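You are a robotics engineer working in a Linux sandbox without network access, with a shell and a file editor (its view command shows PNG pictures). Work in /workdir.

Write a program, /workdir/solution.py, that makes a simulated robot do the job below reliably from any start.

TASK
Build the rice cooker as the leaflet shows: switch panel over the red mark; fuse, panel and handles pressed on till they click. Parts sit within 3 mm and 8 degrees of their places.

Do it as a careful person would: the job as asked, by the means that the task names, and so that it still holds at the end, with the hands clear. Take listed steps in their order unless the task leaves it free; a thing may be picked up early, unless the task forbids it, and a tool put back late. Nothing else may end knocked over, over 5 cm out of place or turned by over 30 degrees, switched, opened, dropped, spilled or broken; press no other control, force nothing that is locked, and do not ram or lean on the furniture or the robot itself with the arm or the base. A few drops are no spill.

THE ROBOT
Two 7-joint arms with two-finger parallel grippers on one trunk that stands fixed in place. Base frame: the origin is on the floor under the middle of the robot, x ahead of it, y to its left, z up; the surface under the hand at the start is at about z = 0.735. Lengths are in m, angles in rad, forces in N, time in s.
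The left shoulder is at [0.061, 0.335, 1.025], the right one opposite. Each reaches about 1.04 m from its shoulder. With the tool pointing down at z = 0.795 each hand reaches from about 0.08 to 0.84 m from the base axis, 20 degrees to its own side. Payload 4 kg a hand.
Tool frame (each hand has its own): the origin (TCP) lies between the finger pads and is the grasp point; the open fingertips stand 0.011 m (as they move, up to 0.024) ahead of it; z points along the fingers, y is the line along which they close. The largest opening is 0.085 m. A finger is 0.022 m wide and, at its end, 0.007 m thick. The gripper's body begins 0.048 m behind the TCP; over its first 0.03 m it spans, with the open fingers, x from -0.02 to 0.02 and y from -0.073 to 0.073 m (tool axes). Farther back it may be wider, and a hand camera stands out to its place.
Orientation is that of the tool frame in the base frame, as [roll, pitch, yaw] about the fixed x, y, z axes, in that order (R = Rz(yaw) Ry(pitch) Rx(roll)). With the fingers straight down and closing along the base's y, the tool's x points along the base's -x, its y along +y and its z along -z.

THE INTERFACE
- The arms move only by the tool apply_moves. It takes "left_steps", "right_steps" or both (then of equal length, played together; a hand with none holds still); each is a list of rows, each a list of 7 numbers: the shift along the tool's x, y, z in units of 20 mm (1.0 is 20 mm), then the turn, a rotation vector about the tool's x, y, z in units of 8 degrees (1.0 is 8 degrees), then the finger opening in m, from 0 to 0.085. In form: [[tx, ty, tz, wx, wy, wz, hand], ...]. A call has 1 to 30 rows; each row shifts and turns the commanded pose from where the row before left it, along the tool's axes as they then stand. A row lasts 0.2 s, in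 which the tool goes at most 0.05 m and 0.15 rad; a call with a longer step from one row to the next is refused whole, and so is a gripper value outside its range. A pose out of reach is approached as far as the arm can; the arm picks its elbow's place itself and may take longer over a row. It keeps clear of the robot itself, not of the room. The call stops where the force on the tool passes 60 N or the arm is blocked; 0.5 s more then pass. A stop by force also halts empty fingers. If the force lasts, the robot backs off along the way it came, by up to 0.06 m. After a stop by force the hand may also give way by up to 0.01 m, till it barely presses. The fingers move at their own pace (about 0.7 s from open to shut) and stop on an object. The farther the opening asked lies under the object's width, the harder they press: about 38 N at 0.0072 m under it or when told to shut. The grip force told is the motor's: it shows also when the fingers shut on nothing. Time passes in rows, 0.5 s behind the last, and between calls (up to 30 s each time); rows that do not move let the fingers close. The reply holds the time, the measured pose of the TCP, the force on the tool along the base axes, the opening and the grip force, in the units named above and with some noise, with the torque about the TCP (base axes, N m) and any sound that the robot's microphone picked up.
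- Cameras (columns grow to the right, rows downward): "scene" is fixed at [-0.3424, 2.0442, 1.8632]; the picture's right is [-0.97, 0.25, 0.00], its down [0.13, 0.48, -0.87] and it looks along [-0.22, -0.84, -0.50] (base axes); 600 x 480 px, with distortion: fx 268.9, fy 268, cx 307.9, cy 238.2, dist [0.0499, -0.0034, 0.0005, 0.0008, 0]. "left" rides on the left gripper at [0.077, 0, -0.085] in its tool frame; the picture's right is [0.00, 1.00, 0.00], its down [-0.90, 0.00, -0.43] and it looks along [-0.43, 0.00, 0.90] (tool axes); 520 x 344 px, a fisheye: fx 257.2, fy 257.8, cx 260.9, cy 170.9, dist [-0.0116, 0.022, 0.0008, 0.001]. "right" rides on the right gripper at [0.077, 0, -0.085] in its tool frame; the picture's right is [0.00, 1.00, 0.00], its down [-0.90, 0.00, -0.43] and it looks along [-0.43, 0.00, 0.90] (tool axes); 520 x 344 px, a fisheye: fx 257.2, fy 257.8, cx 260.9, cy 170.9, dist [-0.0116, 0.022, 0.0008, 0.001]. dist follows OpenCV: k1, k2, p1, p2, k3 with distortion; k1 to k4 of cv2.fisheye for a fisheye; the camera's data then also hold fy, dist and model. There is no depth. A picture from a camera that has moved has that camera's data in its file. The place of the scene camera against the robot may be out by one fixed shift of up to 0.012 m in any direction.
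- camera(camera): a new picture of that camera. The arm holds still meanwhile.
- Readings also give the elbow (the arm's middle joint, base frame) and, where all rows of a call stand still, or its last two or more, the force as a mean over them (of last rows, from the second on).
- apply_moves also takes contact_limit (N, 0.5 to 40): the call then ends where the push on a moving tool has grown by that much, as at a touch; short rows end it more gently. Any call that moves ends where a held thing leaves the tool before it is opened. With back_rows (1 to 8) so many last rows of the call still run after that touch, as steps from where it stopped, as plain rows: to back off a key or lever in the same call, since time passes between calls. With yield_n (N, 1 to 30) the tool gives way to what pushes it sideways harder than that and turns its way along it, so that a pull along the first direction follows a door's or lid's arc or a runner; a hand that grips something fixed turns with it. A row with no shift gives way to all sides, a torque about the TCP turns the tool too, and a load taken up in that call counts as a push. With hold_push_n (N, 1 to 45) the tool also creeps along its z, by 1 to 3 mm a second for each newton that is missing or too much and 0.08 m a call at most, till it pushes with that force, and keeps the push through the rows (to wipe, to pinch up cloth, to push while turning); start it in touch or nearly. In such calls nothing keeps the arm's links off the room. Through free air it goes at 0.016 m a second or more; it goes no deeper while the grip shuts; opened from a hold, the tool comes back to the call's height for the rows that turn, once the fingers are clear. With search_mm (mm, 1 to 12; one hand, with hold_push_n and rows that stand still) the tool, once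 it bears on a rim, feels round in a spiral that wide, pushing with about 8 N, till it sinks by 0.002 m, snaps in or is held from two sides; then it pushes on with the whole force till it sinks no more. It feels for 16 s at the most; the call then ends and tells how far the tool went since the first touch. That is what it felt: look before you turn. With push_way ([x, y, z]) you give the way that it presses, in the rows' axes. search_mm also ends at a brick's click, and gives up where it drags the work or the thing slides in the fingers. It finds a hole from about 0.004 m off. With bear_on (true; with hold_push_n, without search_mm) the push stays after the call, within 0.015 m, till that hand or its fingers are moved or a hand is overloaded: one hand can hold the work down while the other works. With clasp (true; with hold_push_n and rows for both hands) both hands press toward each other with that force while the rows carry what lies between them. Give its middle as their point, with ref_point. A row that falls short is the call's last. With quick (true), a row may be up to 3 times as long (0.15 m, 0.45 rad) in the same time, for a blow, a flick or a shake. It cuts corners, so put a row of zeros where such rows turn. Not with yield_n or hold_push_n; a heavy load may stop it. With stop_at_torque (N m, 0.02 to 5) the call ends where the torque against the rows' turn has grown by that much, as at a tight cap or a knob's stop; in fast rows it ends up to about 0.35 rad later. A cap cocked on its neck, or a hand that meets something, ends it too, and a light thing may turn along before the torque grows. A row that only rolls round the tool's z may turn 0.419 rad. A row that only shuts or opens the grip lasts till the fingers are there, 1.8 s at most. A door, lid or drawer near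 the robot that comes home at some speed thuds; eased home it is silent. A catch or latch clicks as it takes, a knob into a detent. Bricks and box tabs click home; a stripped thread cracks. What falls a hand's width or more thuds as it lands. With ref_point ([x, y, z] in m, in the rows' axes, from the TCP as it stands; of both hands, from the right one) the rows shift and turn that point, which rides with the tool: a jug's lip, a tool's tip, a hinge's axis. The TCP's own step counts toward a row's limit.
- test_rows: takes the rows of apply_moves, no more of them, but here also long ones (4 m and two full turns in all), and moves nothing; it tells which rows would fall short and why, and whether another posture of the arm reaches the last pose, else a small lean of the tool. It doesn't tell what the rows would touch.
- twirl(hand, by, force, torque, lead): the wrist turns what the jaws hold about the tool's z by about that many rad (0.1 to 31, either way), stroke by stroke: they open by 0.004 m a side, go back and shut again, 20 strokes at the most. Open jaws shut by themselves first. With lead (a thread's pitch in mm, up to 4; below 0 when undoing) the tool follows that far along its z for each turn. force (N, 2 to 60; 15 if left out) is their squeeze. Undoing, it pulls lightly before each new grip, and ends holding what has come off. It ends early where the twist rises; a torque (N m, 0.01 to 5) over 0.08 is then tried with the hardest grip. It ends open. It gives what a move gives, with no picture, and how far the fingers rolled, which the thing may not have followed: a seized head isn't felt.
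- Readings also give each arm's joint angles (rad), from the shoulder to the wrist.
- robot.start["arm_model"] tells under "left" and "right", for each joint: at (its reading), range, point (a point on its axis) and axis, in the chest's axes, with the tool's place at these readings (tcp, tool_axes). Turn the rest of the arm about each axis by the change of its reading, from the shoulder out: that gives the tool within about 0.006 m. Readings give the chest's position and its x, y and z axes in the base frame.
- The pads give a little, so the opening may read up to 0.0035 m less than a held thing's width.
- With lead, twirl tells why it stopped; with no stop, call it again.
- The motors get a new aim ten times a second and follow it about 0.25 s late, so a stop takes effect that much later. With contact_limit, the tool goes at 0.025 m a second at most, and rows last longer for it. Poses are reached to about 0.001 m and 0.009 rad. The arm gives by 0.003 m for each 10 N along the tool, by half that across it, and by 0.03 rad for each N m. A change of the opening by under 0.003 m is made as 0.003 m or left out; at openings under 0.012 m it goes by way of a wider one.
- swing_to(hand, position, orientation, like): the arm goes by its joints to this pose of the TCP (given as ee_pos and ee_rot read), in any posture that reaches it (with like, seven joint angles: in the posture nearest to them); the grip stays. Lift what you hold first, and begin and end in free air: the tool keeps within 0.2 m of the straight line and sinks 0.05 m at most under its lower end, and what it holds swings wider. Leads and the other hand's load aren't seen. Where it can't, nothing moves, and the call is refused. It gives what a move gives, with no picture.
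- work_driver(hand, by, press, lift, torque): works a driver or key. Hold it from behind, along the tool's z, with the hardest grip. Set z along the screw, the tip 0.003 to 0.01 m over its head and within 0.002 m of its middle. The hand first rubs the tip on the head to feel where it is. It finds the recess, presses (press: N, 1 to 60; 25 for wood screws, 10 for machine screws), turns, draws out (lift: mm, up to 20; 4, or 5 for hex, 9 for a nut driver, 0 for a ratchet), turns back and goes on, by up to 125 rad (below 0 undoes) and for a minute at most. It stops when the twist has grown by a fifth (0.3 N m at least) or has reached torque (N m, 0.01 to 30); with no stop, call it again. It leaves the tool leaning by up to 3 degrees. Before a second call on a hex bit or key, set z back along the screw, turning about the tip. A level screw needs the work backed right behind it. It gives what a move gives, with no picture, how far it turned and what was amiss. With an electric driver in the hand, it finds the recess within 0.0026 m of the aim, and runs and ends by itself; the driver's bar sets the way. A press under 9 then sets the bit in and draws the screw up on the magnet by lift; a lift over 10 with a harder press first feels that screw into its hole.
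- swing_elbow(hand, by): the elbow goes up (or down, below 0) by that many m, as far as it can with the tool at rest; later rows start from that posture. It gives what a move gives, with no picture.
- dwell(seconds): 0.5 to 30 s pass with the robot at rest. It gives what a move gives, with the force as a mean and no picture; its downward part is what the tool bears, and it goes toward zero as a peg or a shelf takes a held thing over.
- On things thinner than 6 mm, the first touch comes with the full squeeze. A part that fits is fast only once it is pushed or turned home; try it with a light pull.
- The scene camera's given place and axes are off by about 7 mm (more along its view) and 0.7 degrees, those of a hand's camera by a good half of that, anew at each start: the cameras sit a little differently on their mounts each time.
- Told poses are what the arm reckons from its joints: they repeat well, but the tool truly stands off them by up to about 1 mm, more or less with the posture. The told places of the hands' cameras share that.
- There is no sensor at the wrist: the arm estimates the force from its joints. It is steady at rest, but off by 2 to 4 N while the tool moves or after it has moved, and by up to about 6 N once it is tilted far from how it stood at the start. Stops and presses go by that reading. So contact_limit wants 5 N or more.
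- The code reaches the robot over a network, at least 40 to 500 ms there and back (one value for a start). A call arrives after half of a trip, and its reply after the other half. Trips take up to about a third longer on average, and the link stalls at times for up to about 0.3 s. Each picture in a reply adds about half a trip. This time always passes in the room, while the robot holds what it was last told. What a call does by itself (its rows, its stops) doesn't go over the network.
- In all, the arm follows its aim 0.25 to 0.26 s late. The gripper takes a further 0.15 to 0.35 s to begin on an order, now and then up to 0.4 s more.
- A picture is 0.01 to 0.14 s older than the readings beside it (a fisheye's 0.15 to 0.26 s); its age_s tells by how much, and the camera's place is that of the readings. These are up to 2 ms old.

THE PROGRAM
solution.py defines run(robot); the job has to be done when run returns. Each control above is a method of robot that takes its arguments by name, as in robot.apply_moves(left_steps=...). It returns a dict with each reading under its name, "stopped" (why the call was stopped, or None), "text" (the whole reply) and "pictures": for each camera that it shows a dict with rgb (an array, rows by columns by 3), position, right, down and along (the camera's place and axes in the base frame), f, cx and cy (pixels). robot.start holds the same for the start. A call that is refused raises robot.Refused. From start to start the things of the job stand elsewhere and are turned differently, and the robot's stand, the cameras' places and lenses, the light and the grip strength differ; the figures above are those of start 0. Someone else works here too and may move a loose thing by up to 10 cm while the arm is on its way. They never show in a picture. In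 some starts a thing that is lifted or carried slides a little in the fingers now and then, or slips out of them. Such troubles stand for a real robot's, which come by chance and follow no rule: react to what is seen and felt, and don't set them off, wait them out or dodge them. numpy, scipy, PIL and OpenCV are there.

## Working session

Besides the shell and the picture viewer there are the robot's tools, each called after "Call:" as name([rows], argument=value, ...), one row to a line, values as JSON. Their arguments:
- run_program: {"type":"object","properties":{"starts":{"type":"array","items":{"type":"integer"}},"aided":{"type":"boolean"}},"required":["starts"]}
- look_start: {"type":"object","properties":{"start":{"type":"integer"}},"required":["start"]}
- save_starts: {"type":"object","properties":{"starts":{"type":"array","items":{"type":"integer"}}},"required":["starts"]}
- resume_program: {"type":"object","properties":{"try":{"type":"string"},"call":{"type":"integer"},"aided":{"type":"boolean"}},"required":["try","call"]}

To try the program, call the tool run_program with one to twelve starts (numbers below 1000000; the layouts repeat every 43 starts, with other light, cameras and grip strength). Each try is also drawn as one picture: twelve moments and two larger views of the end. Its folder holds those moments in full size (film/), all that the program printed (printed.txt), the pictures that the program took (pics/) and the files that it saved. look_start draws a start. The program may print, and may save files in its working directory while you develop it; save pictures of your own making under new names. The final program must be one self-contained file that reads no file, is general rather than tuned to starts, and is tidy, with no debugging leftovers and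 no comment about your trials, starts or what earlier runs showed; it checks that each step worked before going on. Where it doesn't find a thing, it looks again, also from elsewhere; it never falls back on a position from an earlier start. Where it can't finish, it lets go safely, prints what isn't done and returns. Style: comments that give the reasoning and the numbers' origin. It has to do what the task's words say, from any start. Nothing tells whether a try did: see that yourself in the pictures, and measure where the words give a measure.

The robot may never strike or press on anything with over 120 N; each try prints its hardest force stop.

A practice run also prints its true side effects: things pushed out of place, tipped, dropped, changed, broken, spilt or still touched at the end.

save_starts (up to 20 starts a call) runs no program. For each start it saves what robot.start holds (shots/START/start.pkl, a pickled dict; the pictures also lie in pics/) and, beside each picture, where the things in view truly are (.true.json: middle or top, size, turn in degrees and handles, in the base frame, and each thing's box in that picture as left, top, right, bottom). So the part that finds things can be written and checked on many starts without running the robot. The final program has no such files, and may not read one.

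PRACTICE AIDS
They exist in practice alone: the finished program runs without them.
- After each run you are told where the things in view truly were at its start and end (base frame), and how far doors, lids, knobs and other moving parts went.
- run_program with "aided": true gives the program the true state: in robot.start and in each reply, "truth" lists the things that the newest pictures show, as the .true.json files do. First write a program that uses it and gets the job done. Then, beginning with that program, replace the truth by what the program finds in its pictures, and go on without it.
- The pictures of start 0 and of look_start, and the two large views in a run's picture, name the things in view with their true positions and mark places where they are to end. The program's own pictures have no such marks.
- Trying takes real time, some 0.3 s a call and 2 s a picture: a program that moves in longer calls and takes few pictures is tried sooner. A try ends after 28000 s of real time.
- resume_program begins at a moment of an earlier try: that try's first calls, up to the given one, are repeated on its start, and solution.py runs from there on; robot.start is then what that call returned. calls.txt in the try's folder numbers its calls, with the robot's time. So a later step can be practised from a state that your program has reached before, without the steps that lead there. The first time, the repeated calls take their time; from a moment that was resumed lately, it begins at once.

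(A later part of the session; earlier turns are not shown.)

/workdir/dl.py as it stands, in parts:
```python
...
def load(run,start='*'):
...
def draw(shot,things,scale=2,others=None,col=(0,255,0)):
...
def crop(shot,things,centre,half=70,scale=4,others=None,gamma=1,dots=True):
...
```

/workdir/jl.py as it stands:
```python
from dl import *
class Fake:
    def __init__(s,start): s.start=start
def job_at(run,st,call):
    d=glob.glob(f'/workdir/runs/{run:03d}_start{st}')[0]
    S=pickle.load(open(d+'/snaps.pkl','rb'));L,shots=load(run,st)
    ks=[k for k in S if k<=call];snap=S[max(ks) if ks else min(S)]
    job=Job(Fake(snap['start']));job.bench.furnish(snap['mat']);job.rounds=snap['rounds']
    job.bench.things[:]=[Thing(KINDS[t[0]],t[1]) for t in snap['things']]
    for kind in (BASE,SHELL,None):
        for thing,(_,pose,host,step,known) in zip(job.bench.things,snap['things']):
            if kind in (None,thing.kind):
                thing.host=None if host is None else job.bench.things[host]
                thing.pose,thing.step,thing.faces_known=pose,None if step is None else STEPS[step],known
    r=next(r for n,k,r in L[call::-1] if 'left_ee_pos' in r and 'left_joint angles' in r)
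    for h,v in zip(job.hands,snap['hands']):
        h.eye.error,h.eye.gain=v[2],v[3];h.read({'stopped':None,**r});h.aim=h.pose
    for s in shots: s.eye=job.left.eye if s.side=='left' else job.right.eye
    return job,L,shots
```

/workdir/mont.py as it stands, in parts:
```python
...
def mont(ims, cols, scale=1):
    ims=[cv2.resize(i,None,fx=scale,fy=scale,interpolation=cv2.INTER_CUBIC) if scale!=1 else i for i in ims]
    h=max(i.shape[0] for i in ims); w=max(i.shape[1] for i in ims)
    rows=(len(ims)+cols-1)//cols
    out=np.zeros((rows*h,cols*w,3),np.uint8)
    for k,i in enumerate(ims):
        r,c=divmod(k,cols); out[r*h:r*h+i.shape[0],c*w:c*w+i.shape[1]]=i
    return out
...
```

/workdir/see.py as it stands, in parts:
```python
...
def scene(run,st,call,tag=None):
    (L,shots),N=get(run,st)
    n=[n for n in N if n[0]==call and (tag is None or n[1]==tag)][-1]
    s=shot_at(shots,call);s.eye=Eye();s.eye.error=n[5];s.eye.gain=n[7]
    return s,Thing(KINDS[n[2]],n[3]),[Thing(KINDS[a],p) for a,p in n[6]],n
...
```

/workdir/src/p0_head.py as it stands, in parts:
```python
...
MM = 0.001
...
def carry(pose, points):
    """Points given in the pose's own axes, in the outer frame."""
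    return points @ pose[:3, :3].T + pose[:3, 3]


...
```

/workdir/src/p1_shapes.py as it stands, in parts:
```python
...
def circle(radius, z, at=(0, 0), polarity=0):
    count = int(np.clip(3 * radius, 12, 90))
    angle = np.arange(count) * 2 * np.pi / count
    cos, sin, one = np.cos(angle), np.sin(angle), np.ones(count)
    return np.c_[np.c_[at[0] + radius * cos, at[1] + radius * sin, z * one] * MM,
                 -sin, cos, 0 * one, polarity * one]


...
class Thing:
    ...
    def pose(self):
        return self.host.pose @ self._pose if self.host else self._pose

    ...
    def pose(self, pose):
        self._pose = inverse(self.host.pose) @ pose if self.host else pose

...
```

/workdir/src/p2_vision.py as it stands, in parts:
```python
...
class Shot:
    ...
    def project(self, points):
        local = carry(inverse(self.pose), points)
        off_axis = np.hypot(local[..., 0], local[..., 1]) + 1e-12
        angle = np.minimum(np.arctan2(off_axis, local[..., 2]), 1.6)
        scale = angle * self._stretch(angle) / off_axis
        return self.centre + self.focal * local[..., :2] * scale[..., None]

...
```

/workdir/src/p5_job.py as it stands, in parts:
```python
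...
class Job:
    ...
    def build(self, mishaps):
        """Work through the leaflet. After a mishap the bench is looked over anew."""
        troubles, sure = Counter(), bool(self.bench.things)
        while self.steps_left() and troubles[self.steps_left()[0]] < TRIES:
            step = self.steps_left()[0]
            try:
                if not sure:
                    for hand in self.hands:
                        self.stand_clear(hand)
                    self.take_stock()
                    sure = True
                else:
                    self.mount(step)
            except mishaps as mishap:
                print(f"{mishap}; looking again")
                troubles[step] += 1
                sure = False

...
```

Call:
run_program(starts=[20,21,22,23,24,25,26,27,28,29])

```text
start 20: the simulator could not run this start; take another

start 21: the program ran to its end; ended at 1333 s after 820 calls; force stops 0; side effects: none; picture: runs/033_start21/film.png
truly, at the start (base frame, m): rice cooker base middle [0.714, -0.155, 0.748], turned -90.0 degrees; ceramic post middle [0.673, -0.045, 0.746], turned 158.0 degrees; ceramic post middle [0.447, -0.11, 0.746], turned -65.0 degrees; ceramic post middle [0.588, -0.081, 0.746], turned -162.0 degrees; switch arm middle [0.427, 0.01, 0.739], turned 54.0 degrees; sensor spring middle [0.535, -0.109, 0.741], turned 159.0 degrees; heating plate middle [0.628, 0.088, 0.745], turned -92.0 degrees; pot sensor middle [0.476, -0.183, 0.743], turned -51.0 degrees; rice cooker shell middle [0.801, 0.08, 0.785], turned -90.0 degrees; inner pot middle [0.798, -0.432, 0.78], turned 89.0 degrees; rice cooker lid middle [0.5, -0.418, 0.756], turned 76.0 degrees; thermal fuse middle [0.862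, -0.065, 0.741], turned -161.0 degrees; switch panel middle [0.665, -0.346, 0.743], turned -54.0 degrees; side handle middle [0.572, -0.164, 0.744], turned 102.0 degrees; side handle middle [0.586, -0.234, 0.744], turned 86.0 degrees; steel thumb nut middle [0.58, 0.263, 0.741], turned -90.0 degrees
truly, at the end (base frame, m): rice cooker base middle [0.716, -0.155, 0.748], turned -90.0 degrees; heating plate middle [0.717, -0.155, 0.764], turned -90.0 degrees; pot sensor middle [0.717, -0.155, 0.771], turned -54.0 degrees; rice cooker shell middle [0.707, -0.155, 0.801], turned -90.0 degrees; inner pot middle [0.717, -0.155, 0.818], turned 88.0 degrees; rice cooker lid middle [0.717, -0.155, 0.877], turned 42.0 degrees; switch panel middle [0.625, -0.155, 0.787], turned -90.0 degrees; side handle middle [0.717, -0.061, 0.83], turned 90.0 degrees; side handle middle [0.716, -0.25, 0.83], turned 89.0 degrees; motor end bell middle [0.625, 0.343, 0.754], turned 0.0 degrees; motor stator middle [0.625, 0.428, 0.753], turned 0.0 degrees; steel thumb nut middle [0.58, 0.263, 0.741], turned -90.0 degrees; steel thumb nut middle [0.635, 0.263, 0.741], turned -90.0 degrees; front fan guard middle [0.8, 0.321, 0.754], turned 0.0 degrees; motor rotor middle [0.855, 0.458, 0.8], turned -90.0 degrees; guard cap middle [0.855, 0.531, 0.742], turned -90.0 degrees
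end 820 1333 left 0

start 22: the program ran to its end; ended at 1053 s after 661 calls; force stops 0; side effects: none; picture: runs/033_start22/film.png
truly, at the start (base frame, m): rice cooker base middle [0.614, -0.105, 0.748], turned -90.0 degrees; ceramic post middle [0.524, -0.24, 0.746], turned -171.0 degrees; ceramic post middle [0.531, 0.028, 0.746], turned -94.0 degrees; ceramic post middle [0.358, -0.207, 0.746], turned 34.0 degrees; switch arm middle [0.442, -0.227, 0.739], turned 167.0 degrees; sensor spring middle [0.717, 0.002, 0.741], turned 175.0 degrees; heating plate middle [0.501, 0.163, 0.745], turned 80.0 degrees; rice cooker shell middle [0.684, 0.138, 0.785], turned -88.0 degrees; inner pot middle [0.715, -0.36, 0.78], turned -90.0 degrees; rice cooker lid middle [0.498, -0.398, 0.756], turned -154.0 degrees; thermal fuse middle [0.472, -0.09, 0.741], turned -67.0 degrees; switch panel middle [0.731, -0.246, 0.743], turned 156.0 degrees; side handle middle [0.409, -0.125, 0.744], turned 143.0 degrees; side handle middle [0.591, -0.237, 0.744], turned -53.0 degrees; steel thumb nut middle [0.48, 0.313, 0.741], turned -90.0 degrees; steel thumb nut middle [0.535, 0.313, 0.741], turned -90.0 degrees
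truly, at the end (base frame, m): rice cooker base middle [0.615, -0.105, 0.748], turned -90.0 degrees; heating plate middle [0.616, -0.104, 0.764], turned 30.0 degrees; rice cooker shell middle [0.607, -0.104, 0.801], turned -90.0 degrees; inner pot middle [0.616, -0.104, 0.818], turned -91.0 degrees; rice cooker lid middle [0.616, -0.104, 0.877], turned -153.0 degrees; switch panel middle [0.524, -0.104, 0.787], turned -90.0 degrees; side handle middle [0.616, -0.198, 0.83], turned -89.0 degrees; motor end bell middle [0.525, 0.393, 0.754], turned 0.0 degrees; motor stator middle [0.525, 0.478, 0.753], turned 0.0 degrees; steel thumb nut middle [0.535, 0.313, 0.741], turned -90.0 degrees; front fan guard middle [0.7, 0.371, 0.754], turned 0.0 degrees; motor rotor middle [0.755, 0.508, 0.8], turned -90.0 degrees; guard cap middle [0.755, 0.581, 0.742], turned -90.0 degrees
end 661 1053 left 0

start 23: the program ran to its end; ended at 3010 s after 1516 calls; force stops 0; side effects: none; picture: runs/033_start23/film.png
truly, at the start (base frame, m): rice cooker base middle [0.624, -0.093, 0.748], turned -97.0 degrees; ceramic post middle [0.353, -0.13, 0.746], turned 110.0 degrees; ceramic post middle [0.479, -0.009, 0.746], turned -45.0 degrees; ceramic post middle [0.507, -0.229, 0.746], turned -159.0 degrees; switch arm middle [0.436, -0.089, 0.739], turned 39.0 degrees; sensor spring middle [0.746, -0.074, 0.741], turned -125.0 degrees; heating plate middle [0.473, 0.097, 0.745], turned -8.0 degrees; pot sensor middle [0.647, -0.237, 0.743], turned -59.0 degrees; rice cooker shell middle [0.691, 0.132, 0.785], turned -85.0 degrees; inner pot middle [0.709, -0.377, 0.78], turned -92.0 degrees; rice cooker lid middle [0.504, -0.358, 0.756], turned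 -87.0 degrees; thermal fuse middle [0.599, -0.244, 0.741], turned -7.0 degrees; switch panel middle [0.721, -0.24, 0.743], turned 9.0 degrees; side handle middle [0.36, -0.178, 0.744], turned -57.0 degrees; side handle middle [0.419, -0.234, 0.744], turned 93.0 degrees; steel thumb nut middle [0.535, 0.313, 0.741], turned -90.0 degrees
truly, at the end (base frame, m): rice cooker base middle [0.625, -0.093, 0.748], turned -97.0 degrees; heating plate middle [0.625, -0.093, 0.764], turned 23.0 degrees; pot sensor middle [0.625, -0.093, 0.771], turned -64.0 degrees; rice cooker shell middle [0.617, -0.092, 0.801], turned -98.0 degrees; inner pot middle [0.709, -0.377, 0.78], turned -92.0 degrees; rice cooker lid middle [0.504, -0.358, 0.756], turned -87.0 degrees; switch panel middle [0.365, -0.008, 0.763], turned 33.0 degrees; side handle middle [0.639, 0.001, 0.83], turned -98.0 degrees; side handle middle [0.614, -0.187, 0.83], turned 82.0 degrees; motor end bell middle [0.525, 0.393, 0.754], turned 0.0 degrees; motor stator middle [0.525, 0.478, 0.753], turned 0.0 degrees; steel thumb nut middle [0.48, 0.313, 0.741], turned -90.0 degrees; spacer sleeve middle [0.48, 0.543, 0.741], turned -90.0 degrees; steel thumb nut middle [0.535, 0.313, 0.741], turned -90.0 degrees; front fan guard middle [0.7, 0.371, 0.754], turned 0.0 degrees; motor rotor middle [0.755, 0.508, 0.8], turned -90.0 degrees
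end 1516 3010 left 3

start 24: the program ran to its end; ended at 1101 s after 682 calls; force stops 0; side effects: none; picture: runs/033_start24/film.png
truly, at the start (base frame, m): rice cooker base middle [0.657, -0.113, 0.748], turned -88.0 degrees; ceramic post middle [0.532, -0.039, 0.746], turned -34.0 degrees; ceramic post middle [0.532, 0.034, 0.746], turned 165.0 degrees; ceramic post middle [0.475, -0.237, 0.746], turned 106.0 degrees; switch arm middle [0.35, -0.065, 0.739], turned 7.0 degrees; sensor spring middle [0.745, -0.223, 0.741], turned -69.0 degrees; heating plate middle [0.451, 0.162, 0.745], turned -154.0 degrees; pot sensor middle [0.7, -0.233, 0.743], turned 159.0 degrees; rice cooker shell middle [0.688, 0.137, 0.785], turned -93.0 degrees; inner pot middle [0.715, -0.36, 0.78], turned -90.0 degrees; rice cooker lid middle [0.474, -0.392, 0.756], turned -139.0 degrees; thermal fuse middle [0.456, -0.194, 0.741], turned 8.0 degrees; switch panel middle [0.519, -0.116, 0.743], turned -33.0 degrees; side handle middle [0.441, -0.078, 0.744], turned 99.0 degrees; side handle middle [0.444, 0.0, 0.744], turned -58.0 degrees; steel thumb nut middle [0.48, 0.313, 0.741], turned -90.0 degrees
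truly, at the end (base frame, m): rice cooker base middle [0.658, -0.112, 0.748], turned -88.0 degrees; switch arm middle [0.63, -0.113, 0.747], turned -88.0 degrees; heating plate middle [0.659, -0.112, 0.764], turned 151.0 degrees; pot sensor middle [0.658, -0.113, 0.771], turned 157.0 degrees; rice cooker shell middle [0.649, -0.112, 0.801], turned -89.0 degrees; inner pot middle [0.659, -0.112, 0.818], turned -89.0 degrees; rice cooker lid middle [0.658, -0.111, 0.877], turned -137.0 degrees; switch panel middle [0.567, -0.114, 0.787], turned -88.0 degrees; side handle middle [0.661, -0.206, 0.83], turned 91.0 degrees; side handle middle [0.656, -0.017, 0.83], turned -89.0 degrees; motor end bell middle [0.525, 0.393, 0.754], turned 0.0 degrees; motor stator middle [0.525, 0.478, 0.753], turned 0.0 degrees; steel thumb nut middle [0.48, 0.313, 0.741], turned -90.0 degrees; front fan guard middle [0.7, 0.371, 0.754], turned 0.0 degrees; motor rotor middle [0.755, 0.508, 0.8], turned -90.0 degrees; guard cap middle [0.755, 0.581, 0.742], turned -90.0 degrees
end 682 1101 left 0

start 25: the program ran to its end; ended at 1108 s after 571 calls; force stops 0; side effects: none; picture: runs/033_start25/film.png
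truly, at the start (base frame, m): rice cooker base middle [0.614, -0.105, 0.748], turned -90.0 degrees; ceramic post middle [0.494, -0.023, 0.746], turned 35.0 degrees; ceramic post middle [0.779, -0.186, 0.746], turned 178.0 degrees; ceramic post middle [0.494, -0.222, 0.746], turned -125.0 degrees; switch arm middle [0.439, -0.166, 0.739], turned 24.0 degrees; sensor spring middle [0.666, 0.015, 0.741], turned -10.0 degrees; heating plate middle [0.441, 0.165, 0.745], turned 147.0 degrees; pot sensor middle [0.629, -0.23, 0.743], turned -164.0 degrees; rice cooker shell middle [0.681, 0.152, 0.785], turned -95.0 degrees; inner pot middle [0.657, -0.342, 0.78], turned 1.0 degrees; rice cooker lid middle [0.424, -0.36, 0.756], turned -9.0 degrees; thermal fuse middle [0.734, -0.103, 0.741], turned 13.0 degrees; switch panel middle [0.357, -0.088, 0.743], turned -178.0 degrees; side handle middle [0.535, 0.024, 0.744], turned 169.0 degrees; side handle middle [0.438, -0.036, 0.744], turned 152.0 degrees; steel thumb nut middle [0.535, 0.313, 0.741], turned -90.0 degrees
truly, at the end (base frame, m): rice cooker base middle [0.615, -0.105, 0.748], turned -90.0 degrees; heating plate middle [0.616, -0.105, 0.764], turned 149.0 degrees; pot sensor middle [0.616, -0.105, 0.771], turned -163.0 degrees; rice cooker shell middle [0.607, -0.104, 0.801], turned -91.0 degrees; inner pot middle [0.657, -0.342, 0.78], turned 1.0 degrees; rice cooker lid middle [0.424, -0.36, 0.756], turned -9.0 degrees; switch panel middle [0.357, -0.088, 0.743], turned -178.0 degrees; side handle middle [0.618, 0.017, 0.744], turned 160.0 degrees; side handle middle [0.438, -0.036, 0.744], turned 152.0 degrees; motor end bell middle [0.525, 0.393, 0.754], turned 0.0 degrees; motor stator middle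 [0.525, 0.478, 0.753], turned 0.0 degrees; steel thumb nut middle [0.48, 0.313, 0.741], turned -90.0 degrees; spacer sleeve middle [0.48, 0.543, 0.741], turned -90.0 degrees; steel thumb nut middle [0.535, 0.313, 0.741], turned -90.0 degrees; front fan guard middle [0.7, 0.371, 0.754], turned 0.0 degrees; motor rotor middle [0.755, 0.508, 0.8], turned -90.0 degrees
end 571 1108 left 5

start 26: the program ran to its end; ended at 453 s after 198 calls; force stops 0; side effects: none; picture: runs/033_start26/film.png
truly, at the start (base frame, m): rice cooker base middle [0.614, -0.105, 0.748], turned -90.0 degrees; ceramic post middle [0.742, -0.106, 0.746], turned -14.0 degrees; ceramic post middle [0.511, 0.263, 0.746], turned -133.0 degrees; ceramic post middle [0.504, -0.025, 0.746], turned 83.0 degrees; switch arm middle [0.427, -0.134, 0.739], turned -4.0 degrees; sensor spring middle [0.484, -0.2, 0.741], turned 93.0 degrees; heating plate middle [0.521, 0.117, 0.745], turned -177.0 degrees; pot sensor middle [0.689, -0.251, 0.743], turned 89.0 degrees; rice cooker shell middle [0.701, 0.13, 0.785], turned -90.0 degrees; inner pot middle [0.71, -0.358, 0.78], turned -92.0 degrees; rice cooker lid middle [0.53, -0.373, 0.756], turned -90.0 degrees; thermal fuse middle [0.742, -0.069, 0.741], turned 163.0 degrees; switch panel middle [0.343, -0.135, 0.743], turned -149.0 degrees; side handle middle [0.373, 0.03, 0.744], turned -155.0 degrees; side handle middle [0.637, -0.23, 0.744], turned -173.0 degrees; steel thumb nut middle [0.535, 0.313, 0.741], turned -90.0 degrees
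truly, at the end (base frame, m): rice cooker base middle [0.614, -0.105, 0.748], turned -90.0 degrees; ceramic post middle [0.657, -0.105, 0.754], turned -15.0 degrees; ceramic post middle [0.511, 0.263, 0.746], turned -133.0 degrees; ceramic post middle [0.594, -0.069, 0.754], turned 84.0 degrees; switch arm middle [0.427, -0.134, 0.739], turned -4.0 degrees; sensor spring middle [0.484, -0.2, 0.741], turned 93.0 degrees; heating plate middle [0.521, 0.117, 0.745], turned -177.0 degrees; pot sensor middle [0.689, -0.251, 0.743], turned 89.0 degrees; rice cooker shell middle [0.701, 0.13, 0.785], turned -90.0 degrees; inner pot middle [0.71, -0.358, 0.78], turned -92.0 degrees; rice cooker lid middle [0.53, -0.373, 0.756], turned -90.0 degrees; thermal fuse middle [0.742, -0.069, 0.741], turned 163.0 degrees; switch panel middle [0.343, -0.135, 0.743], turned -149.0 degrees; side handle middle [0.373, 0.03, 0.744], turned -155.0 degrees; side handle middle [0.637, -0.23, 0.744], turned -173.0 degrees; motor end bell middle [0.525, 0.393, 0.754], turned 0.0 degrees
end 198 453 left 12

start 27: the program ran to its end; ended at 1445 s after 803 calls; force stops 0; side effects: none; picture: runs/033_start27/film.png
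truly, at the start (base frame, m): rice cooker base middle [0.632, -0.083, 0.748], turned 178.0 degrees; ceramic post middle [0.352, 0.07, 0.746], turned 29.0 degrees; ceramic post middle [0.496, 0.002, 0.746], turned 131.0 degrees; ceramic post middle [0.495, -0.15, 0.746], turned -149.0 degrees; switch arm middle [0.363, -0.137, 0.739], turned 166.0 degrees; sensor spring middle [0.716, -0.222, 0.741], turned -17.0 degrees; heating plate middle [0.438, 0.217, 0.745], turned -4.0 degrees; pot sensor middle [0.52, -0.298, 0.743], turned -19.0 degrees; rice cooker shell middle [0.678, 0.161, 0.785], turned -85.0 degrees; inner pot middle [0.706, -0.337, 0.78], turned -96.0 degrees; rice cooker lid middle [0.355, -0.352, 0.756], turned -15.0 degrees; thermal fuse middle [0.419, -0.21, 0.741], turned 32.0 degrees; switch panel middle [0.546, -0.232, 0.743], turned 2.0 degrees; side handle middle [0.458, -0.095, 0.744], turned 15.0 degrees; side handle middle [0.55, -0.357, 0.744], turned -129.0 degrees; steel thumb nut middle [0.535, 0.313, 0.741], turned -90.0 degrees
truly, at the end (base frame, m): rice cooker base middle [0.633, -0.083, 0.748], turned 178.0 degrees; heating plate middle [0.633, -0.083, 0.764], turned -62.0 degrees; pot sensor middle [0.633, -0.083, 0.771], turned -27.0 degrees; rice cooker shell middle [0.633, -0.073, 0.801], turned 177.0 degrees; inner pot middle [0.633, -0.083, 0.818], turned -118.0 degrees; rice cooker lid middle [0.632, -0.083, 0.877], turned 42.0 degrees; switch panel middle [0.638, 0.009, 0.787], turned 177.0 degrees; side handle middle [0.538, -0.077, 0.83], turned -3.0 degrees; side handle middle [0.727, -0.088, 0.83], turned 177.0 degrees; motor end bell middle [0.525, 0.393, 0.754], turned 0.0 degrees; motor stator middle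 [0.525, 0.478, 0.753], turned 0.0 degrees; steel thumb nut middle [0.48, 0.313, 0.741], turned -90.0 degrees; steel thumb nut middle [0.535, 0.313, 0.741], turned -90.0 degrees; front fan guard middle [0.7, 0.371, 0.754], turned 0.0 degrees; motor rotor middle [0.755, 0.508, 0.8], turned -90.0 degrees; guard cap middle [0.755, 0.581, 0.742], turned -90.0 degrees
end 803 1445 left 0

start 28: the program ran to its end; ended at 1736 s after 1079 calls; force stops 1, the hardest at 68 N; side effects: none; picture: runs/033_start28/film.png
truly, at the start (base frame, m): rice cooker base middle [0.606, -0.121, 0.748], turned -90.0 degrees; ceramic post middle [0.525, 0.066, 0.746], turned 121.0 degrees; ceramic post middle [0.519, 0.024, 0.746], turned 53.0 degrees; ceramic post middle [0.381, -0.17, 0.746], turned -124.0 degrees; switch arm middle [0.739, -0.17, 0.739], turned 162.0 degrees; sensor spring middle [0.61, -0.003, 0.741], turned 96.0 degrees; heating plate middle [0.404, 0.209, 0.745], turned 69.0 degrees; pot sensor middle [0.759, -0.26, 0.743], turned 166.0 degrees; rice cooker shell middle [0.691, 0.131, 0.785], turned -91.0 degrees; inner pot middle [0.622, -0.353, 0.78], turned -98.0 degrees; rice cooker lid middle [0.333, -0.279, 0.756], turned 4.0 degrees; thermal fuse middle [0.513, 0.122, 0.741], turned -9.0 degrees; switch panel middle [0.818, -0.385, 0.743], turned -29.0 degrees; side handle middle [0.399, 0.021, 0.744], turned -155.0 degrees; side handle middle [0.476, -0.147, 0.744], turned -174.0 degrees; steel thumb nut middle [0.535, 0.313, 0.741], turned -90.0 degrees
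truly, at the end (base frame, m): rice cooker base middle [0.605, -0.141, 0.748], turned -90.0 degrees; heating plate middle [0.606, -0.14, 0.764], turned 30.0 degrees; pot sensor middle [0.606, -0.14, 0.771], turned 163.0 degrees; rice cooker shell middle [0.597, -0.136, 0.805], turned -90.0 degrees; inner pot middle [0.567, -0.292, 0.78], turned -102.0 degrees; rice cooker lid middle [0.333, -0.279, 0.756], turned 4.0 degrees; switch panel middle [0.818, -0.385, 0.743], turned -29.0 degrees; side handle middle [0.399, 0.021, 0.744], turned -155.0 degrees; side handle middle [0.493, -0.143, 0.744], turned -172.0 degrees; motor end bell middle [0.525, 0.393, 0.754], turned 0.0 degrees; motor stator middle [0.525, 0.478, 0.753], turned 0.0 degrees; steel thumb nut middle [0.48, 0.313, 0.741], turned -90.0 degrees; steel thumb nut middle [0.535, 0.313, 0.741], turned -90.0 degrees; front fan guard middle [0.7, 0.371, 0.754], turned 0.0 degrees; motor rotor middle [0.755, 0.508, 0.8], turned -90.0 degrees; guard cap middle [0.755, 0.581, 0.742], turned -90.0 degrees
end 1079 1736 left 5

start 29: the program ran to its end; ended at 1136 s after 687 calls; force stops 0; side effects: none; picture: runs/033_start29/film.png
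truly, at the start (base frame, m): rice cooker base middle [0.618, -0.103, 0.748], turned -2.0 degrees; ceramic post middle [0.428, -0.089, 0.746], turned 98.0 degrees; ceramic post middle [0.436, -0.124, 0.746], turned -29.0 degrees; ceramic post middle [0.433, -0.234, 0.746], turned 165.0 degrees; switch arm middle [0.475, -0.183, 0.739], turned 0.0 degrees; sensor spring middle [0.547, 0.056, 0.741], turned -51.0 degrees; heating plate middle [0.448, 0.167, 0.745], turned -165.0 degrees; pot sensor middle [0.498, 0.057, 0.743], turned -78.0 degrees; rice cooker shell middle [0.701, 0.13, 0.785], turned -90.0 degrees; inner pot middle [0.7, -0.381, 0.78], turned -90.0 degrees; rice cooker lid middle [0.486, -0.386, 0.756], turned -134.0 degrees; thermal fuse middle [0.738, -0.015, 0.741], turned 27.0 degrees; switch panel middle [0.363, -0.123, 0.743], turned -82.0 degrees; side handle middle [0.482, -0.056, 0.744], turned -36.0 degrees; side handle middle [0.66, -0.23, 0.744], turned -97.0 degrees; steel thumb nut middle [0.48, 0.313, 0.741], turned -90.0 degrees
truly, at the end (base frame, m): rice cooker base middle [0.618, -0.103, 0.748], turned -2.0 degrees; rice cooker shell middle [0.619, -0.111, 0.801], turned -2.0 degrees; inner pot middle [0.619, -0.102, 0.818], turned -91.0 degrees; rice cooker lid middle [0.619, -0.102, 0.877], turned -128.0 degrees; switch panel middle [0.616, -0.194, 0.787], turned -2.0 degrees; side handle middle [0.524, -0.1, 0.83], turned -2.0 degrees; motor end bell middle [0.525, 0.393, 0.754], turned 0.0 degrees; motor stator middle [0.525, 0.478, 0.753], turned 0.0 degrees; front fan guard middle [0.7, 0.371, 0.754], turned 0.0 degrees; motor rotor middle [0.755, 0.508, 0.8], turned -90.0 degrees; guard cap middle [0.755, 0.581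, 0.742], turned -90.0 degrees
end 687 1136 left 0
```

```bash
cd /workdir && grep -H "looking again" runs/033_*/dev.txt | sed 's/runs.033_start//; s/.dev.txt//; s/; looking again//' | uniq -c; echo; show() { awk -v a=$2 -v b=$3 '{ if (match($0,/\[[0-9]+\]/)) c=substr($0,RSTART+1,RLENGTH-2)+0; if (c>=a && c<=b) print }' runs/$1/dev.txt | grep -v -e '  check  (' -e still -e '    mark' | cut -c1-170; }; show 033_start26 0 110
```

```text
      1 20:the heating plate has slipped out of the fingers
      1 20:no grip brings the switch panel to its seat
      1 21:the ceramic post is not where it was
      1 21:the heating plate has slipped out of the fingers
      1 21:the right hand was stopped in row 1 (right hand): the held thing left the tool; the commanded pose is now the measured one
      1 21:the right hand has no clear way
      7 23:the switch panel does not go into its seat
      1 24:the switch arm is not where it was
      1 25:the switch arm has slipped out of the fingers
      1 25:the side handle is not where it was
      7 25:no grip brings the side handle to its seat
      7 26:no grip brings the ceramic post to its seat
      1 27:the switch panel is not where it was
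      1 27:the switch panel has slipped out of the fingers
      1 27:the inner pot has slipped out of the fingers
      1 28:the right hand was stopped in row 3 (right hand): the force on the tool passed its limit at 68 N (the readings are from after the stop); the commanded pose is now the measured one
      3 28:the shell is not where it was
      4 28:the side handle does not go into its seat

[22] t=46 ceramic post SEAT right w15 [ 743. -106.  746.] h45 l7 -> [ 657. -105.  743.] h45 l7
  [30] loose post 0.92/63 d[-0.8 -0.6  0. ] r[0. 0. 0.] 
  [35] load post 0.93/54 d[-0.   0.1  0. ] r[-0.  0.  0.] 
  [40] load post 0.87/54 d[-0.   0.1 -0. ] r[-0. -0.  0.] 
  [40] host base 0.87/256 d[-0.  -0.2  0. ] r[0.  0.  0.1] 
  lower 0.9 True
  [46] host base 0.89/286 d[ 0.1 -0.   0. ] r[0.  0.  0.1] 
  [46] seat post 0.90/63 d[-0.  0.  0.] r[0. 0. 0.] 
[46] t=120 ceramic post SEAT left w15 [504. -25. 746.] h-90 l0 -> [594. -69. 743.] h-90 l0
  [55] loose post 0.98/63 d[ 0.2 -0.1  0. ] r[0. 0. 0.] 
  [60] load post 0.77/53 d[-0.  -0.1  0. ] r[-0.  0. -0.] 
  [65] load post 0.58/53 d[ 0. -0. -0.] r[-0.  0. -0.] 
  [65] host base 0.77/154 d[0.1 0.  0. ] r[0.  0.  0.1] 
  lower 1.0 False
  [72] host base 0.80/303 d[0.2 0.1 0. ] r[ 0.   0.  -0.2] 
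  [72] seat post 0.84/63 d[-0.2  0.3  0. ] r[0. 0. 0.] 
no grip brings the ceramic post to its seat; looking again
no grip brings the ceramic post to its seat; looking again
```

```bash
cd /workdir && cat > t79.py <<'E'
from jl import *
import sys
run,st,call=map(int,sys.argv[1:4])
job,L,shots=job_at(run,st,call)
print(job.bench.mat[:3,3])
for t in job.bench.things: print(t.kind.name,np.round(t.middle/MM),np.round(t.pose[2,:3],2),t.host is not None)
ims=[draw(shots[int(i)],job.bench.things,1.3) for i in sys.argv[4:]]
if ims: cv2.imwrite('v/a.png',mont(ims,2))
E
python t79.py 33 26 72 0 6 9 7; tail -25 runs/033_start20/dev.txt | cut -c1-150; ls -la runs/033_start20
```

```text
[ 0.62  -0.105  0.735]
shell [710. 130. 785.] [0. 0. 1.] False
base [ 615. -105.  748.] [0. 0. 1.] False
inner pot [ 709. -357.  780.] [0. 0. 1.] False
lid [ 530. -373.  756.] [0. 0. 1.] False
heating plate [521. 117. 744.] [0. 0. 1.] False
switch panel [ 343. -136.  743.] [0. 1. 0.] False
thermal fuse [743. -69. 741.] [0. 1. 0.] False
switch arm [ 429. -106.  739.] [0. 0. 1.] False
side handle [374.  30. 743.] [0. 0. 1.] False
side handle [ 637. -229.  743.] [0. 0. 1.] False
pot sensor [ 688. -251.  743.] [0. 0. 1.] False
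sensor spring [ 484. -201.  741.] [0. 0. 1.] False
ceramic post [ 657. -105.  754.] [0. 0. 1.] True
ceramic post [594. -69. 754.] [0. 0. 1.] True
ceramic post [511. 263. 746.] [0. 0. 1.] False
  [418] host plate 0.97/176 d[0.2 0.1 0. ] r[ 0.  0. -0.] 
  check  (1)
  [423] host shell 0.96/234 d[-0.2 -1.1  0. ] r[0. 0. 0.] 
  [423] host plate 0.99/181 d[-0.1 -0.5  0. ] r[ 0.   0.  -0.1] 
  centre shell [0.2 0.3] [0.2 0.8] [0.2 0.5]
[423] t=723 side handle SEAT right w46 [370.  27. 743.] h-81 l0 -> [ 629. -181.  821.] h-98 l0
  check  (1)
  [428] host shell 0.77/147 d[-0.4  1.5  0. ] r[ 0.   0.  -0.1] 
  check  (1)
  [436] loose handle 1.00/84 d[-0.5 -0.4  0. ] r[ 0.   0.  -0.4] 
  [441] load handle 0.95/84 d[-0.  -0.1 -0. ] r[-0.   0.   0.1] 
  [446] load handle 0.88/84 d[-0.   0.1 -0. ] r[-0.   0.  -0.1] 
  [446] host shell 0.65/113 d[0.1 0.1 0. ] r[0.  0.  0.1] 
  lower 1.9 False
  push 14 False
    [451] apply_moves  {'heard': 'snap'}
  push 18 True
  check  (0)
  [460] host shell 0.88/269 d[1.6 1.7 0. ] r[0.  0.  0.1] 
  [460] host plate 0.98/179 d[0.2 0.7 0. ] r[0.  0.  0.1] 
  check  (2)
  [465] host shell 0.91/293 d[ 0. -1.  0.] r[0.  0.  0.1] 
  [465] host plate 0.98/183 d[ 0.  -0.4  0. ] r[0. 0. 0.] 
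  centre shell [-0.9 -1.7] [-1.  -1.1] [-1.  -1.4]
no grip brings the switch panel to its seat; looking again
total 180
drwxr-xr-x   4 agent agent   4096 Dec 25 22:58 .
drwxr-xr-x 149 agent agent   4096 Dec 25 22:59 ..
drwxr-xr-x   2 agent agent  28672 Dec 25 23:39 .link
-rw-r--r--   1 agent agent   9011 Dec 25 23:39 dev.txt
drwxr-xr-x   2 agent agent  12288 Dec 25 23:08 pics
-rw-r--r--   1 agent agent      0 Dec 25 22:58 printed.txt
-rw-r--r--   1 agent agent 118277 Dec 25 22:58 solution.py
```

View /workdir/v/a.png

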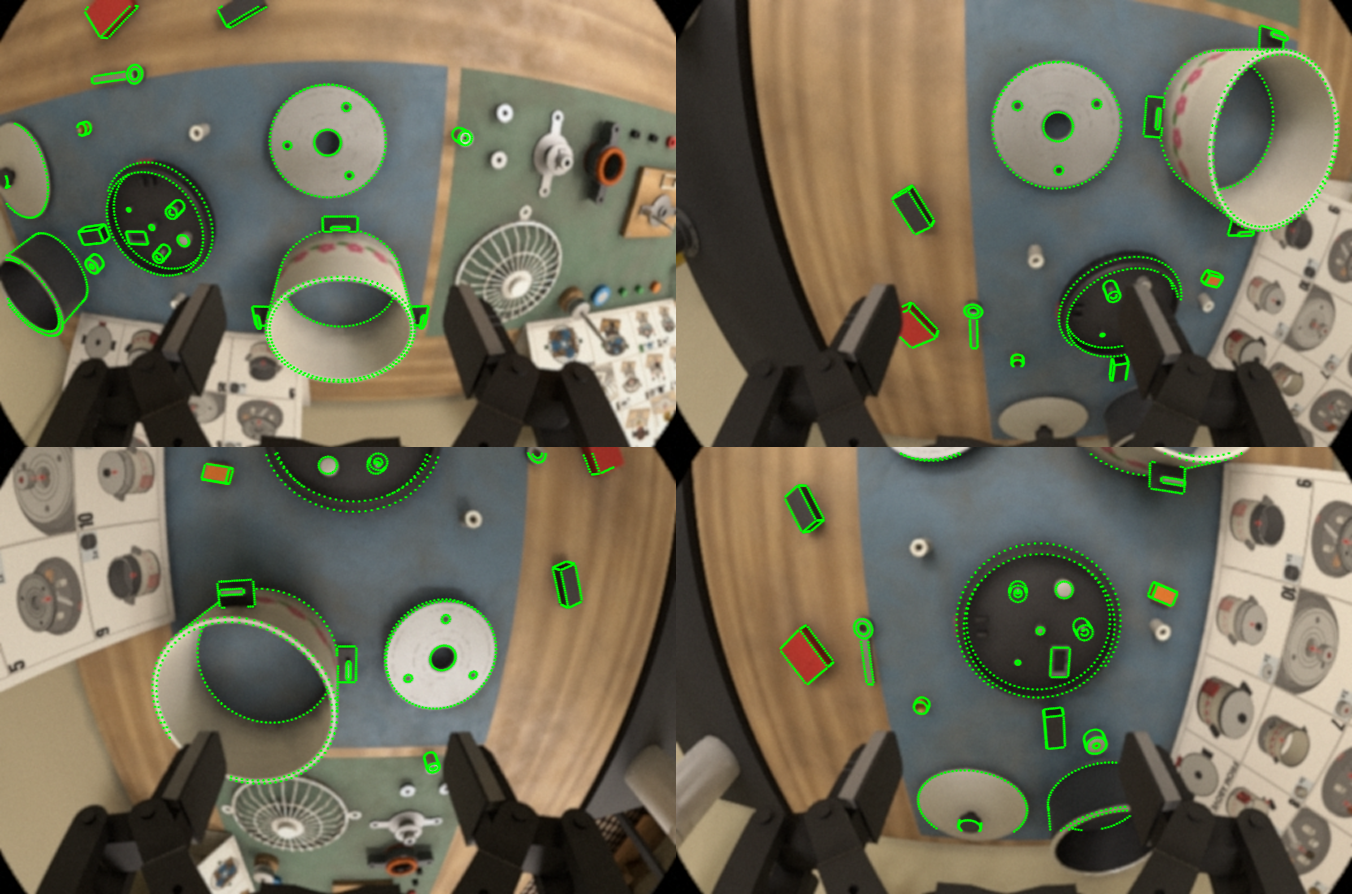

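```bash
cd /workdir && ls shots | head -30 | paste -sd' '; python - <<'E'
import json,glob,numpy as np,pickle
L=pickle.load(open('/workdir/runs/032_start215/log.pkl','rb'))
seen={}
for n,k,r in L:
    for t in r.get('truth') or []:
        seen.setdefault((t['name'],round(t['centre'][0],2),round(t['centre'][1],2)),t)
for k,t in seen.items():
    if t['centre'][1]>.26 or 'leaf' in k[0]: print(t['name'],np.round((np.array(t['centre'])-[.62,-.105,.735])*1000),t.get('size'),t['yaw'],t['foot_top_z'])
E
cat runs/033_start23/dev.txt | grep -v -e '  check  (' -e still -e '    mark' | awk '/switch panel (down|SEAT)/{p=1} p' | head -90 | cut -c1-150
```

```text
0 1 10 11 12 13 14 15 16 17 18 19 2 3 4 5 6 7 8 9
steel thumb nut [-85. 418.   6.] [0.02, 0.02, 0.012] -90.0 [0.735, 0.747]
steel thumb nut [-140.  418.    6.] [0.02, 0.02, 0.012] -90.0 [0.735, 0.747]
motor end bell [-95. 498.  19.] [0.113, 0.056, 0.039] 0.0 [0.735, 0.774]
rice cooker leaflet [276.   0. 133.] [0.42, 0.193, 0.265] -90.0 [0.735, 1.0]
front fan guard [ 80. 476.  19.] [0.21, 0.171, 0.039] 0.0 [0.735, 0.774]
motor stator [-95. 583.  18.] [0.113, 0.056, 0.036] 0.0 [0.735, 0.771]
motor rotor [135. 613.  65.] [0.034, 0.034, 0.12] -90.0 [0.739, 0.86]
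guard cap [135. 686.   7.] [0.038, 0.038, 0.014] -90.0 [0.735, 0.749]
spacer sleeve [-140.  648.    6.] [0.013, 0.013, 0.012] -90.0 [0.735, 0.747]
[468] t=953 switch panel down right w46 [ 721. -239.  743.] h99 l0 -> [364. -33. 743.] h99 l0
  [475] loose panel 0.99/94 d[ 0.3 -0.1  0. ] r[ 0.  -0.  -0.1] 
  [480] load panel 0.96/72 d[0.  0.  0.7] r[-0.1  0.8 -0.1] 
  [485] load panel 0.95/76 d[0.2 0.  3.9] r[-0.3 -0.5  0. ] 
  lower 1.4 True
  [491] loose panel 0.85/94 d[0.4 1.2 0. ] r[-0.  -0.  -0.3] 
[493] t=1002 switch panel down right w46 [360.  -4. 743.] h99 l35 -> [360.  -5. 735.] h120 l55
  [500] loose panel 0.98/64 d[-0.2  0.2  0. ] r[-0.  -0.  -0.2] 
  [505] load panel 0.91/64 d[0.2 0.  0.2] r[-0.   0.1 -0.1] 
  [509] load panel 0.98/64 d[-0.4 -0.   0.7] r[-0.1 -0.5  0.1] 
  lower 0.4 True
  [515] loose panel 0.87/94 d[ 0.3 -1.3  0. ] r[0.  0.  0.3] 
[516] t=1045 switch panel SEAT right w46 [360.  -6. 763.] h-60 l7 -> [533. -81. 759.] h-7 l7
  [525] host shell 0.82/120 d[0.8 0.2 0. ] r[0.  0.  0.1] 
  [533] loose panel 0.91/94 d[-0.4  0.8  0. ] r[ 0.   0.  -0.2] 
  [538] load panel 0.88/75 d[-0.6  0.2 -1.1] r[-0.5  2.5  0. ] 
  [541] load panel 0.85/74 d[-0.1  0.  -0. ] r[0.3 0.1 0.2] 
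  [546] load panel 0.84/74 d[ 0.1  0.  -0. ] r[0.2 0.1 0.1] 
  [546] host shell 0.61/101 d[-0.2 -0.   0. ] r[0.  0.  0.1] 
  lower 16.4 True
  [552] load panel 0.80/74 d[-0.1 -0.   0.1] r[0.1 0.  0. ] 
  [552] host shell 0.65/100 d[-0.1  0.   0. ] r[ 0.   0.  -0.1] 
  slide 0
  lower 16.0 True
  lower 16.1 True
  lower 16.1 True
  lower 16.3 True
  lower 16.3 True
  lower 16.3 True
  lower 16.1 True
  lower 16.2 True
  lower 16.0 True
  [582] load panel 0.81/74 d[ 0. -0.  0.] r[-0.2  0.1  0.1] 
  [582] host shell 0.66/99 d[0.2 0.  0. ] r[ 0.   0.  -0.1] 
  slide 0
  lower 16.2 True
  lower 16.2 True
  lower 16.3 True
  lower 15.9 True
  lower 16.2 True
  lower 16.4 True
  lower 16.1 True
  lower 16.1 True
  lower 16.1 True
  lower 16.0 True
  lower 15.9 True
  lower 16.0 True
  lower 16.5 True
  lower 15.9 True
the switch panel does not go into its seat; looking again
  [659] host shell 0.93/280 d[0.1 1.  0. ] r[0.  0.  0.1] 
  [659] host plate 0.98/183 d[0.5 0.5 0. ] r[0.  0.  0.2] 
  [664] host shell 0.94/312 d[-0.3 -0.8  0. ] r[0.  0.  0.1] 
  [664] host plate 0.95/172 d[-0.6 -0.1  0. ] r[0.  0.  0.1] 
  centre shell [-0.6 -1.2] [-0.9 -0.4] [-0.8 -0.8]
[664] t=1336 switch panel SEAT right w46 [362.  -8. 763.] h-60 l7 -> [534. -81. 759.] h-7 l7
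  [671] host shell 0.82/120 d[ 0.6 -0.1  0. ] r[0.  0.  0.2] 
  [679] loose panel 0.90/94 d[-0.4  0.   0. ] r[0.  0.  0.4] 
  [684] load panel 0.79/78 d[ 0.1 -0.1 -0.1] r[-0.  -0.3 -0.1] 
  [687] load panel 0.84/94 d[0.7 0.1 0.7] r[0.2 3.6 0.3] 
  [692] load panel 0.83/76 d[-0.5 -0.  -0.9] r[0.3 3.  0.2] 
  [692] host shell 0.70/103 d[-0.2  0.1  0. ] r[ 0.  0. -0.] 
  lower 16.3 True
  [698] load panel 0.86/76 d[-0.2  0.   0.2] r[0.2 0.3 0.2] 
  [698] host shell 0.67/106 d[0.  0.3 0. ] r[0. 0. 0.] 
  slide 0
  lower 16.0 True
  lower 16.4 True
  lower 15.9 True
  lower 15.8 True
  lower 15.9 True
  lower 16.1 True
  lower 16.0 True
  lower 15.9 True
  lower 16.0 True
  [728] load panel 0.84/76 d[-0. -0.  0.] r[-0.  0.  0.] 
  [728] host shell 0.69/107 d[ 0.  -0.1  0. ] r[0. 0. 0.] 
  slide 0
  lower 16.2 True
  lower 16.1 True
  lower 16.0 True
  lower 16.0 True
  lower 16.2 True
  lower 16.1 True
  lower 16.0 True
  lower 16.0 True
  lower 16.1 True
  lower 16.1 True
  lower 15.9 True
  lower 15.9 True
```

```bash
cd /workdir && grep -n -A9 "loose panel" runs/033_start23/dev.txt | grep "loose panel\|mark\|faces" | head -40 | cut -c1-130; cat > t80.py <<'E'
from see import *
ims=[]
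for a in sys.argv[1:]:
    run,st,call,*tag=a.split(':')
    s,th,others,n=scene(int(run),int(st),int(call),*tag)
    im=crop(s,[th],th.middle,half=70,scale=3,others=others,gamma=.7,dots=False)
    for m in th.kind.marks:
        for pts,c in ((m.light,(0,255,0)),(m.dark,(255,0,0))):
            cc=s.project(th.middle);x0,y0=int(cc[0])-70,int(cc[1])-70
            for p in s.project(carry(th.pose,pts)): cv2.circle(im,tuple(np.round((p-[x0,y0])*3+1).astype(int)),1,c,-1)
    cv2.putText(im,a,(4,14),0,.5,(0,255,255));ims.append(im)
cv2.imwrite('v/a.png',mont(ims,3))
E
cat see.py | head -30
```

```text
129:  [339] loose panel 0.93/117 d[0.  0.4 0. ] r[ 0.   0.  -0.1] 
130-    mark [1. 0. 0.] [-0. -1. -0.] 12.6 0.04
131-    mark [0. 0. 1.] [-0. -1. -0.] 9.4 0.03
132-  faces False None
134:  [347] loose panel 0.89/117 d[-0.2  0.2  0. ] r[-0. -0. -0.] 
135-    mark [0. 0. 0.] [-0. -0. -1.] 5.9 0.06
136-    mark [1. 0. 0.] [-0. -1. -0.] 12.6 0.04
137-    mark [1. 0. 0.] [-0. -1. -0.] 12.5 0.02
138-    mark [0. 0. 1.] [-0. -1. -0.] 9.4 0.03
139-    mark [0. 0. 1.] [-0. -1. -0.] 9.3 0.05
140-    mark [0. 0. 1.] [-0. -0. -1.] 5.9 0.06
141-  faces True None
196:  [475] loose panel 0.99/94 d[ 0.3 -0.1  0. ] r[ 0.  -0.  -0.1] 
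200:  [491] loose panel 0.85/94 d[0.4 1.2 0. ] r[-0.  -0.  -0.3] 
203:  [500] loose panel 0.98/64 d[-0.2  0.2  0. ] r[-0.  -0.  -0.2] 
207:  [515] loose panel 0.87/94 d[ 0.3 -1.3  0. ] r[0.  0.  0.3] 
212:  [533] loose panel 0.91/94 d[-0.4  0.8  0. ] r[ 0.   0.  -0.2] 
263:  [679] loose panel 0.90/94 d[-0.4  0.   0. ] r[0.  0.  0.4] 
314:  [827] loose panel 0.90/94 d[-0.  0.  0.] r[0.  0.  0.1] 
365:  [974] loose panel 0.90/94 d[-0.9  0.3  0. ] r[0.  0.  0.1] 
416:  [1122] loose panel 0.91/94 d[-0.1  0.4  0. ] r[0.  0.  0.1] 
467:  [1268] loose panel 0.86/94 d[-0.3  0.4  0. ] r[0. 0. 0.] 
518:  [1415] loose panel 0.89/94 d[-0.4  0.5  0. ] r[ 0.   0.  -0.1] 
from dl import *
import sys,functools
@functools.cache
def get(run,st): return load(run,st),notes(run,st)
def scene(run,st,call,tag=None):
    (L,shots),N=get(run,st)
    n=[n for n in N if n[0]==call and (tag is None or n[1]==tag)][-1]
    s=shot_at(shots,call);s.eye=Eye();s.eye.error=n[5];s.eye.gain=n[7]
    return s,Thing(KINDS[n[2]],n[3]),[Thing(KINDS[a],p) for a,p in n[6]],n
def view(s,th,others,size=420,dots=True,gamma=.8):
    e=s.edges_of(th,others)
    allp=s.project(carry(th.pose,th.kind.skin));allp=np.clip(allp,0,[520,344])
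    c=(allp.min(0)+allp.max(0))/2;half=max(28,(allp.max(0)-allp.min(0)).max()/2*1.15+6);scale=size/2/half
    M=np.array([[scale,0,size/2-scale*c[0]],[0,scale,size/2-scale*c[1]]])
    im=cv2.warpAffine((255*(s.rgb[...,::-1]/255)**gamma).astype(np.uint8),M,(size,size),flags=cv2.INTER_CUBIC)
    if len(e) and dots:
        px,nm=s.outline(th.pose,e);off,stg=snap(s.tones(th.kind),px,nm,e[:,6],1.5)
        for p,o,g in zip(px,off,stg):
            col=(0,255,0) if abs(o)<.8 and g>FAINT else (0,0,255) if g<=FAINT else (255,0,255)
            cv2.circle(im,tuple(np.round((M@[*p,1])*16).astype(int)),20,col,-1,cv2.LINE_AA,4)
    return im
if __name__=='__main__':
    ims=[]
    for a in sys.argv[1:]:
        run,st,call,*tag=a.split(':')
        s,th,others,n=scene(int(run),int(st),int(call),*tag)
        im=view(s,th,others);cv2.putText(im,f"{a} {n[8][0]:.2f}",(4,14),0,.5,(0,255,255));ims.append(im)
    cv2.imwrite('v/a.png',mont(ims,4))
```

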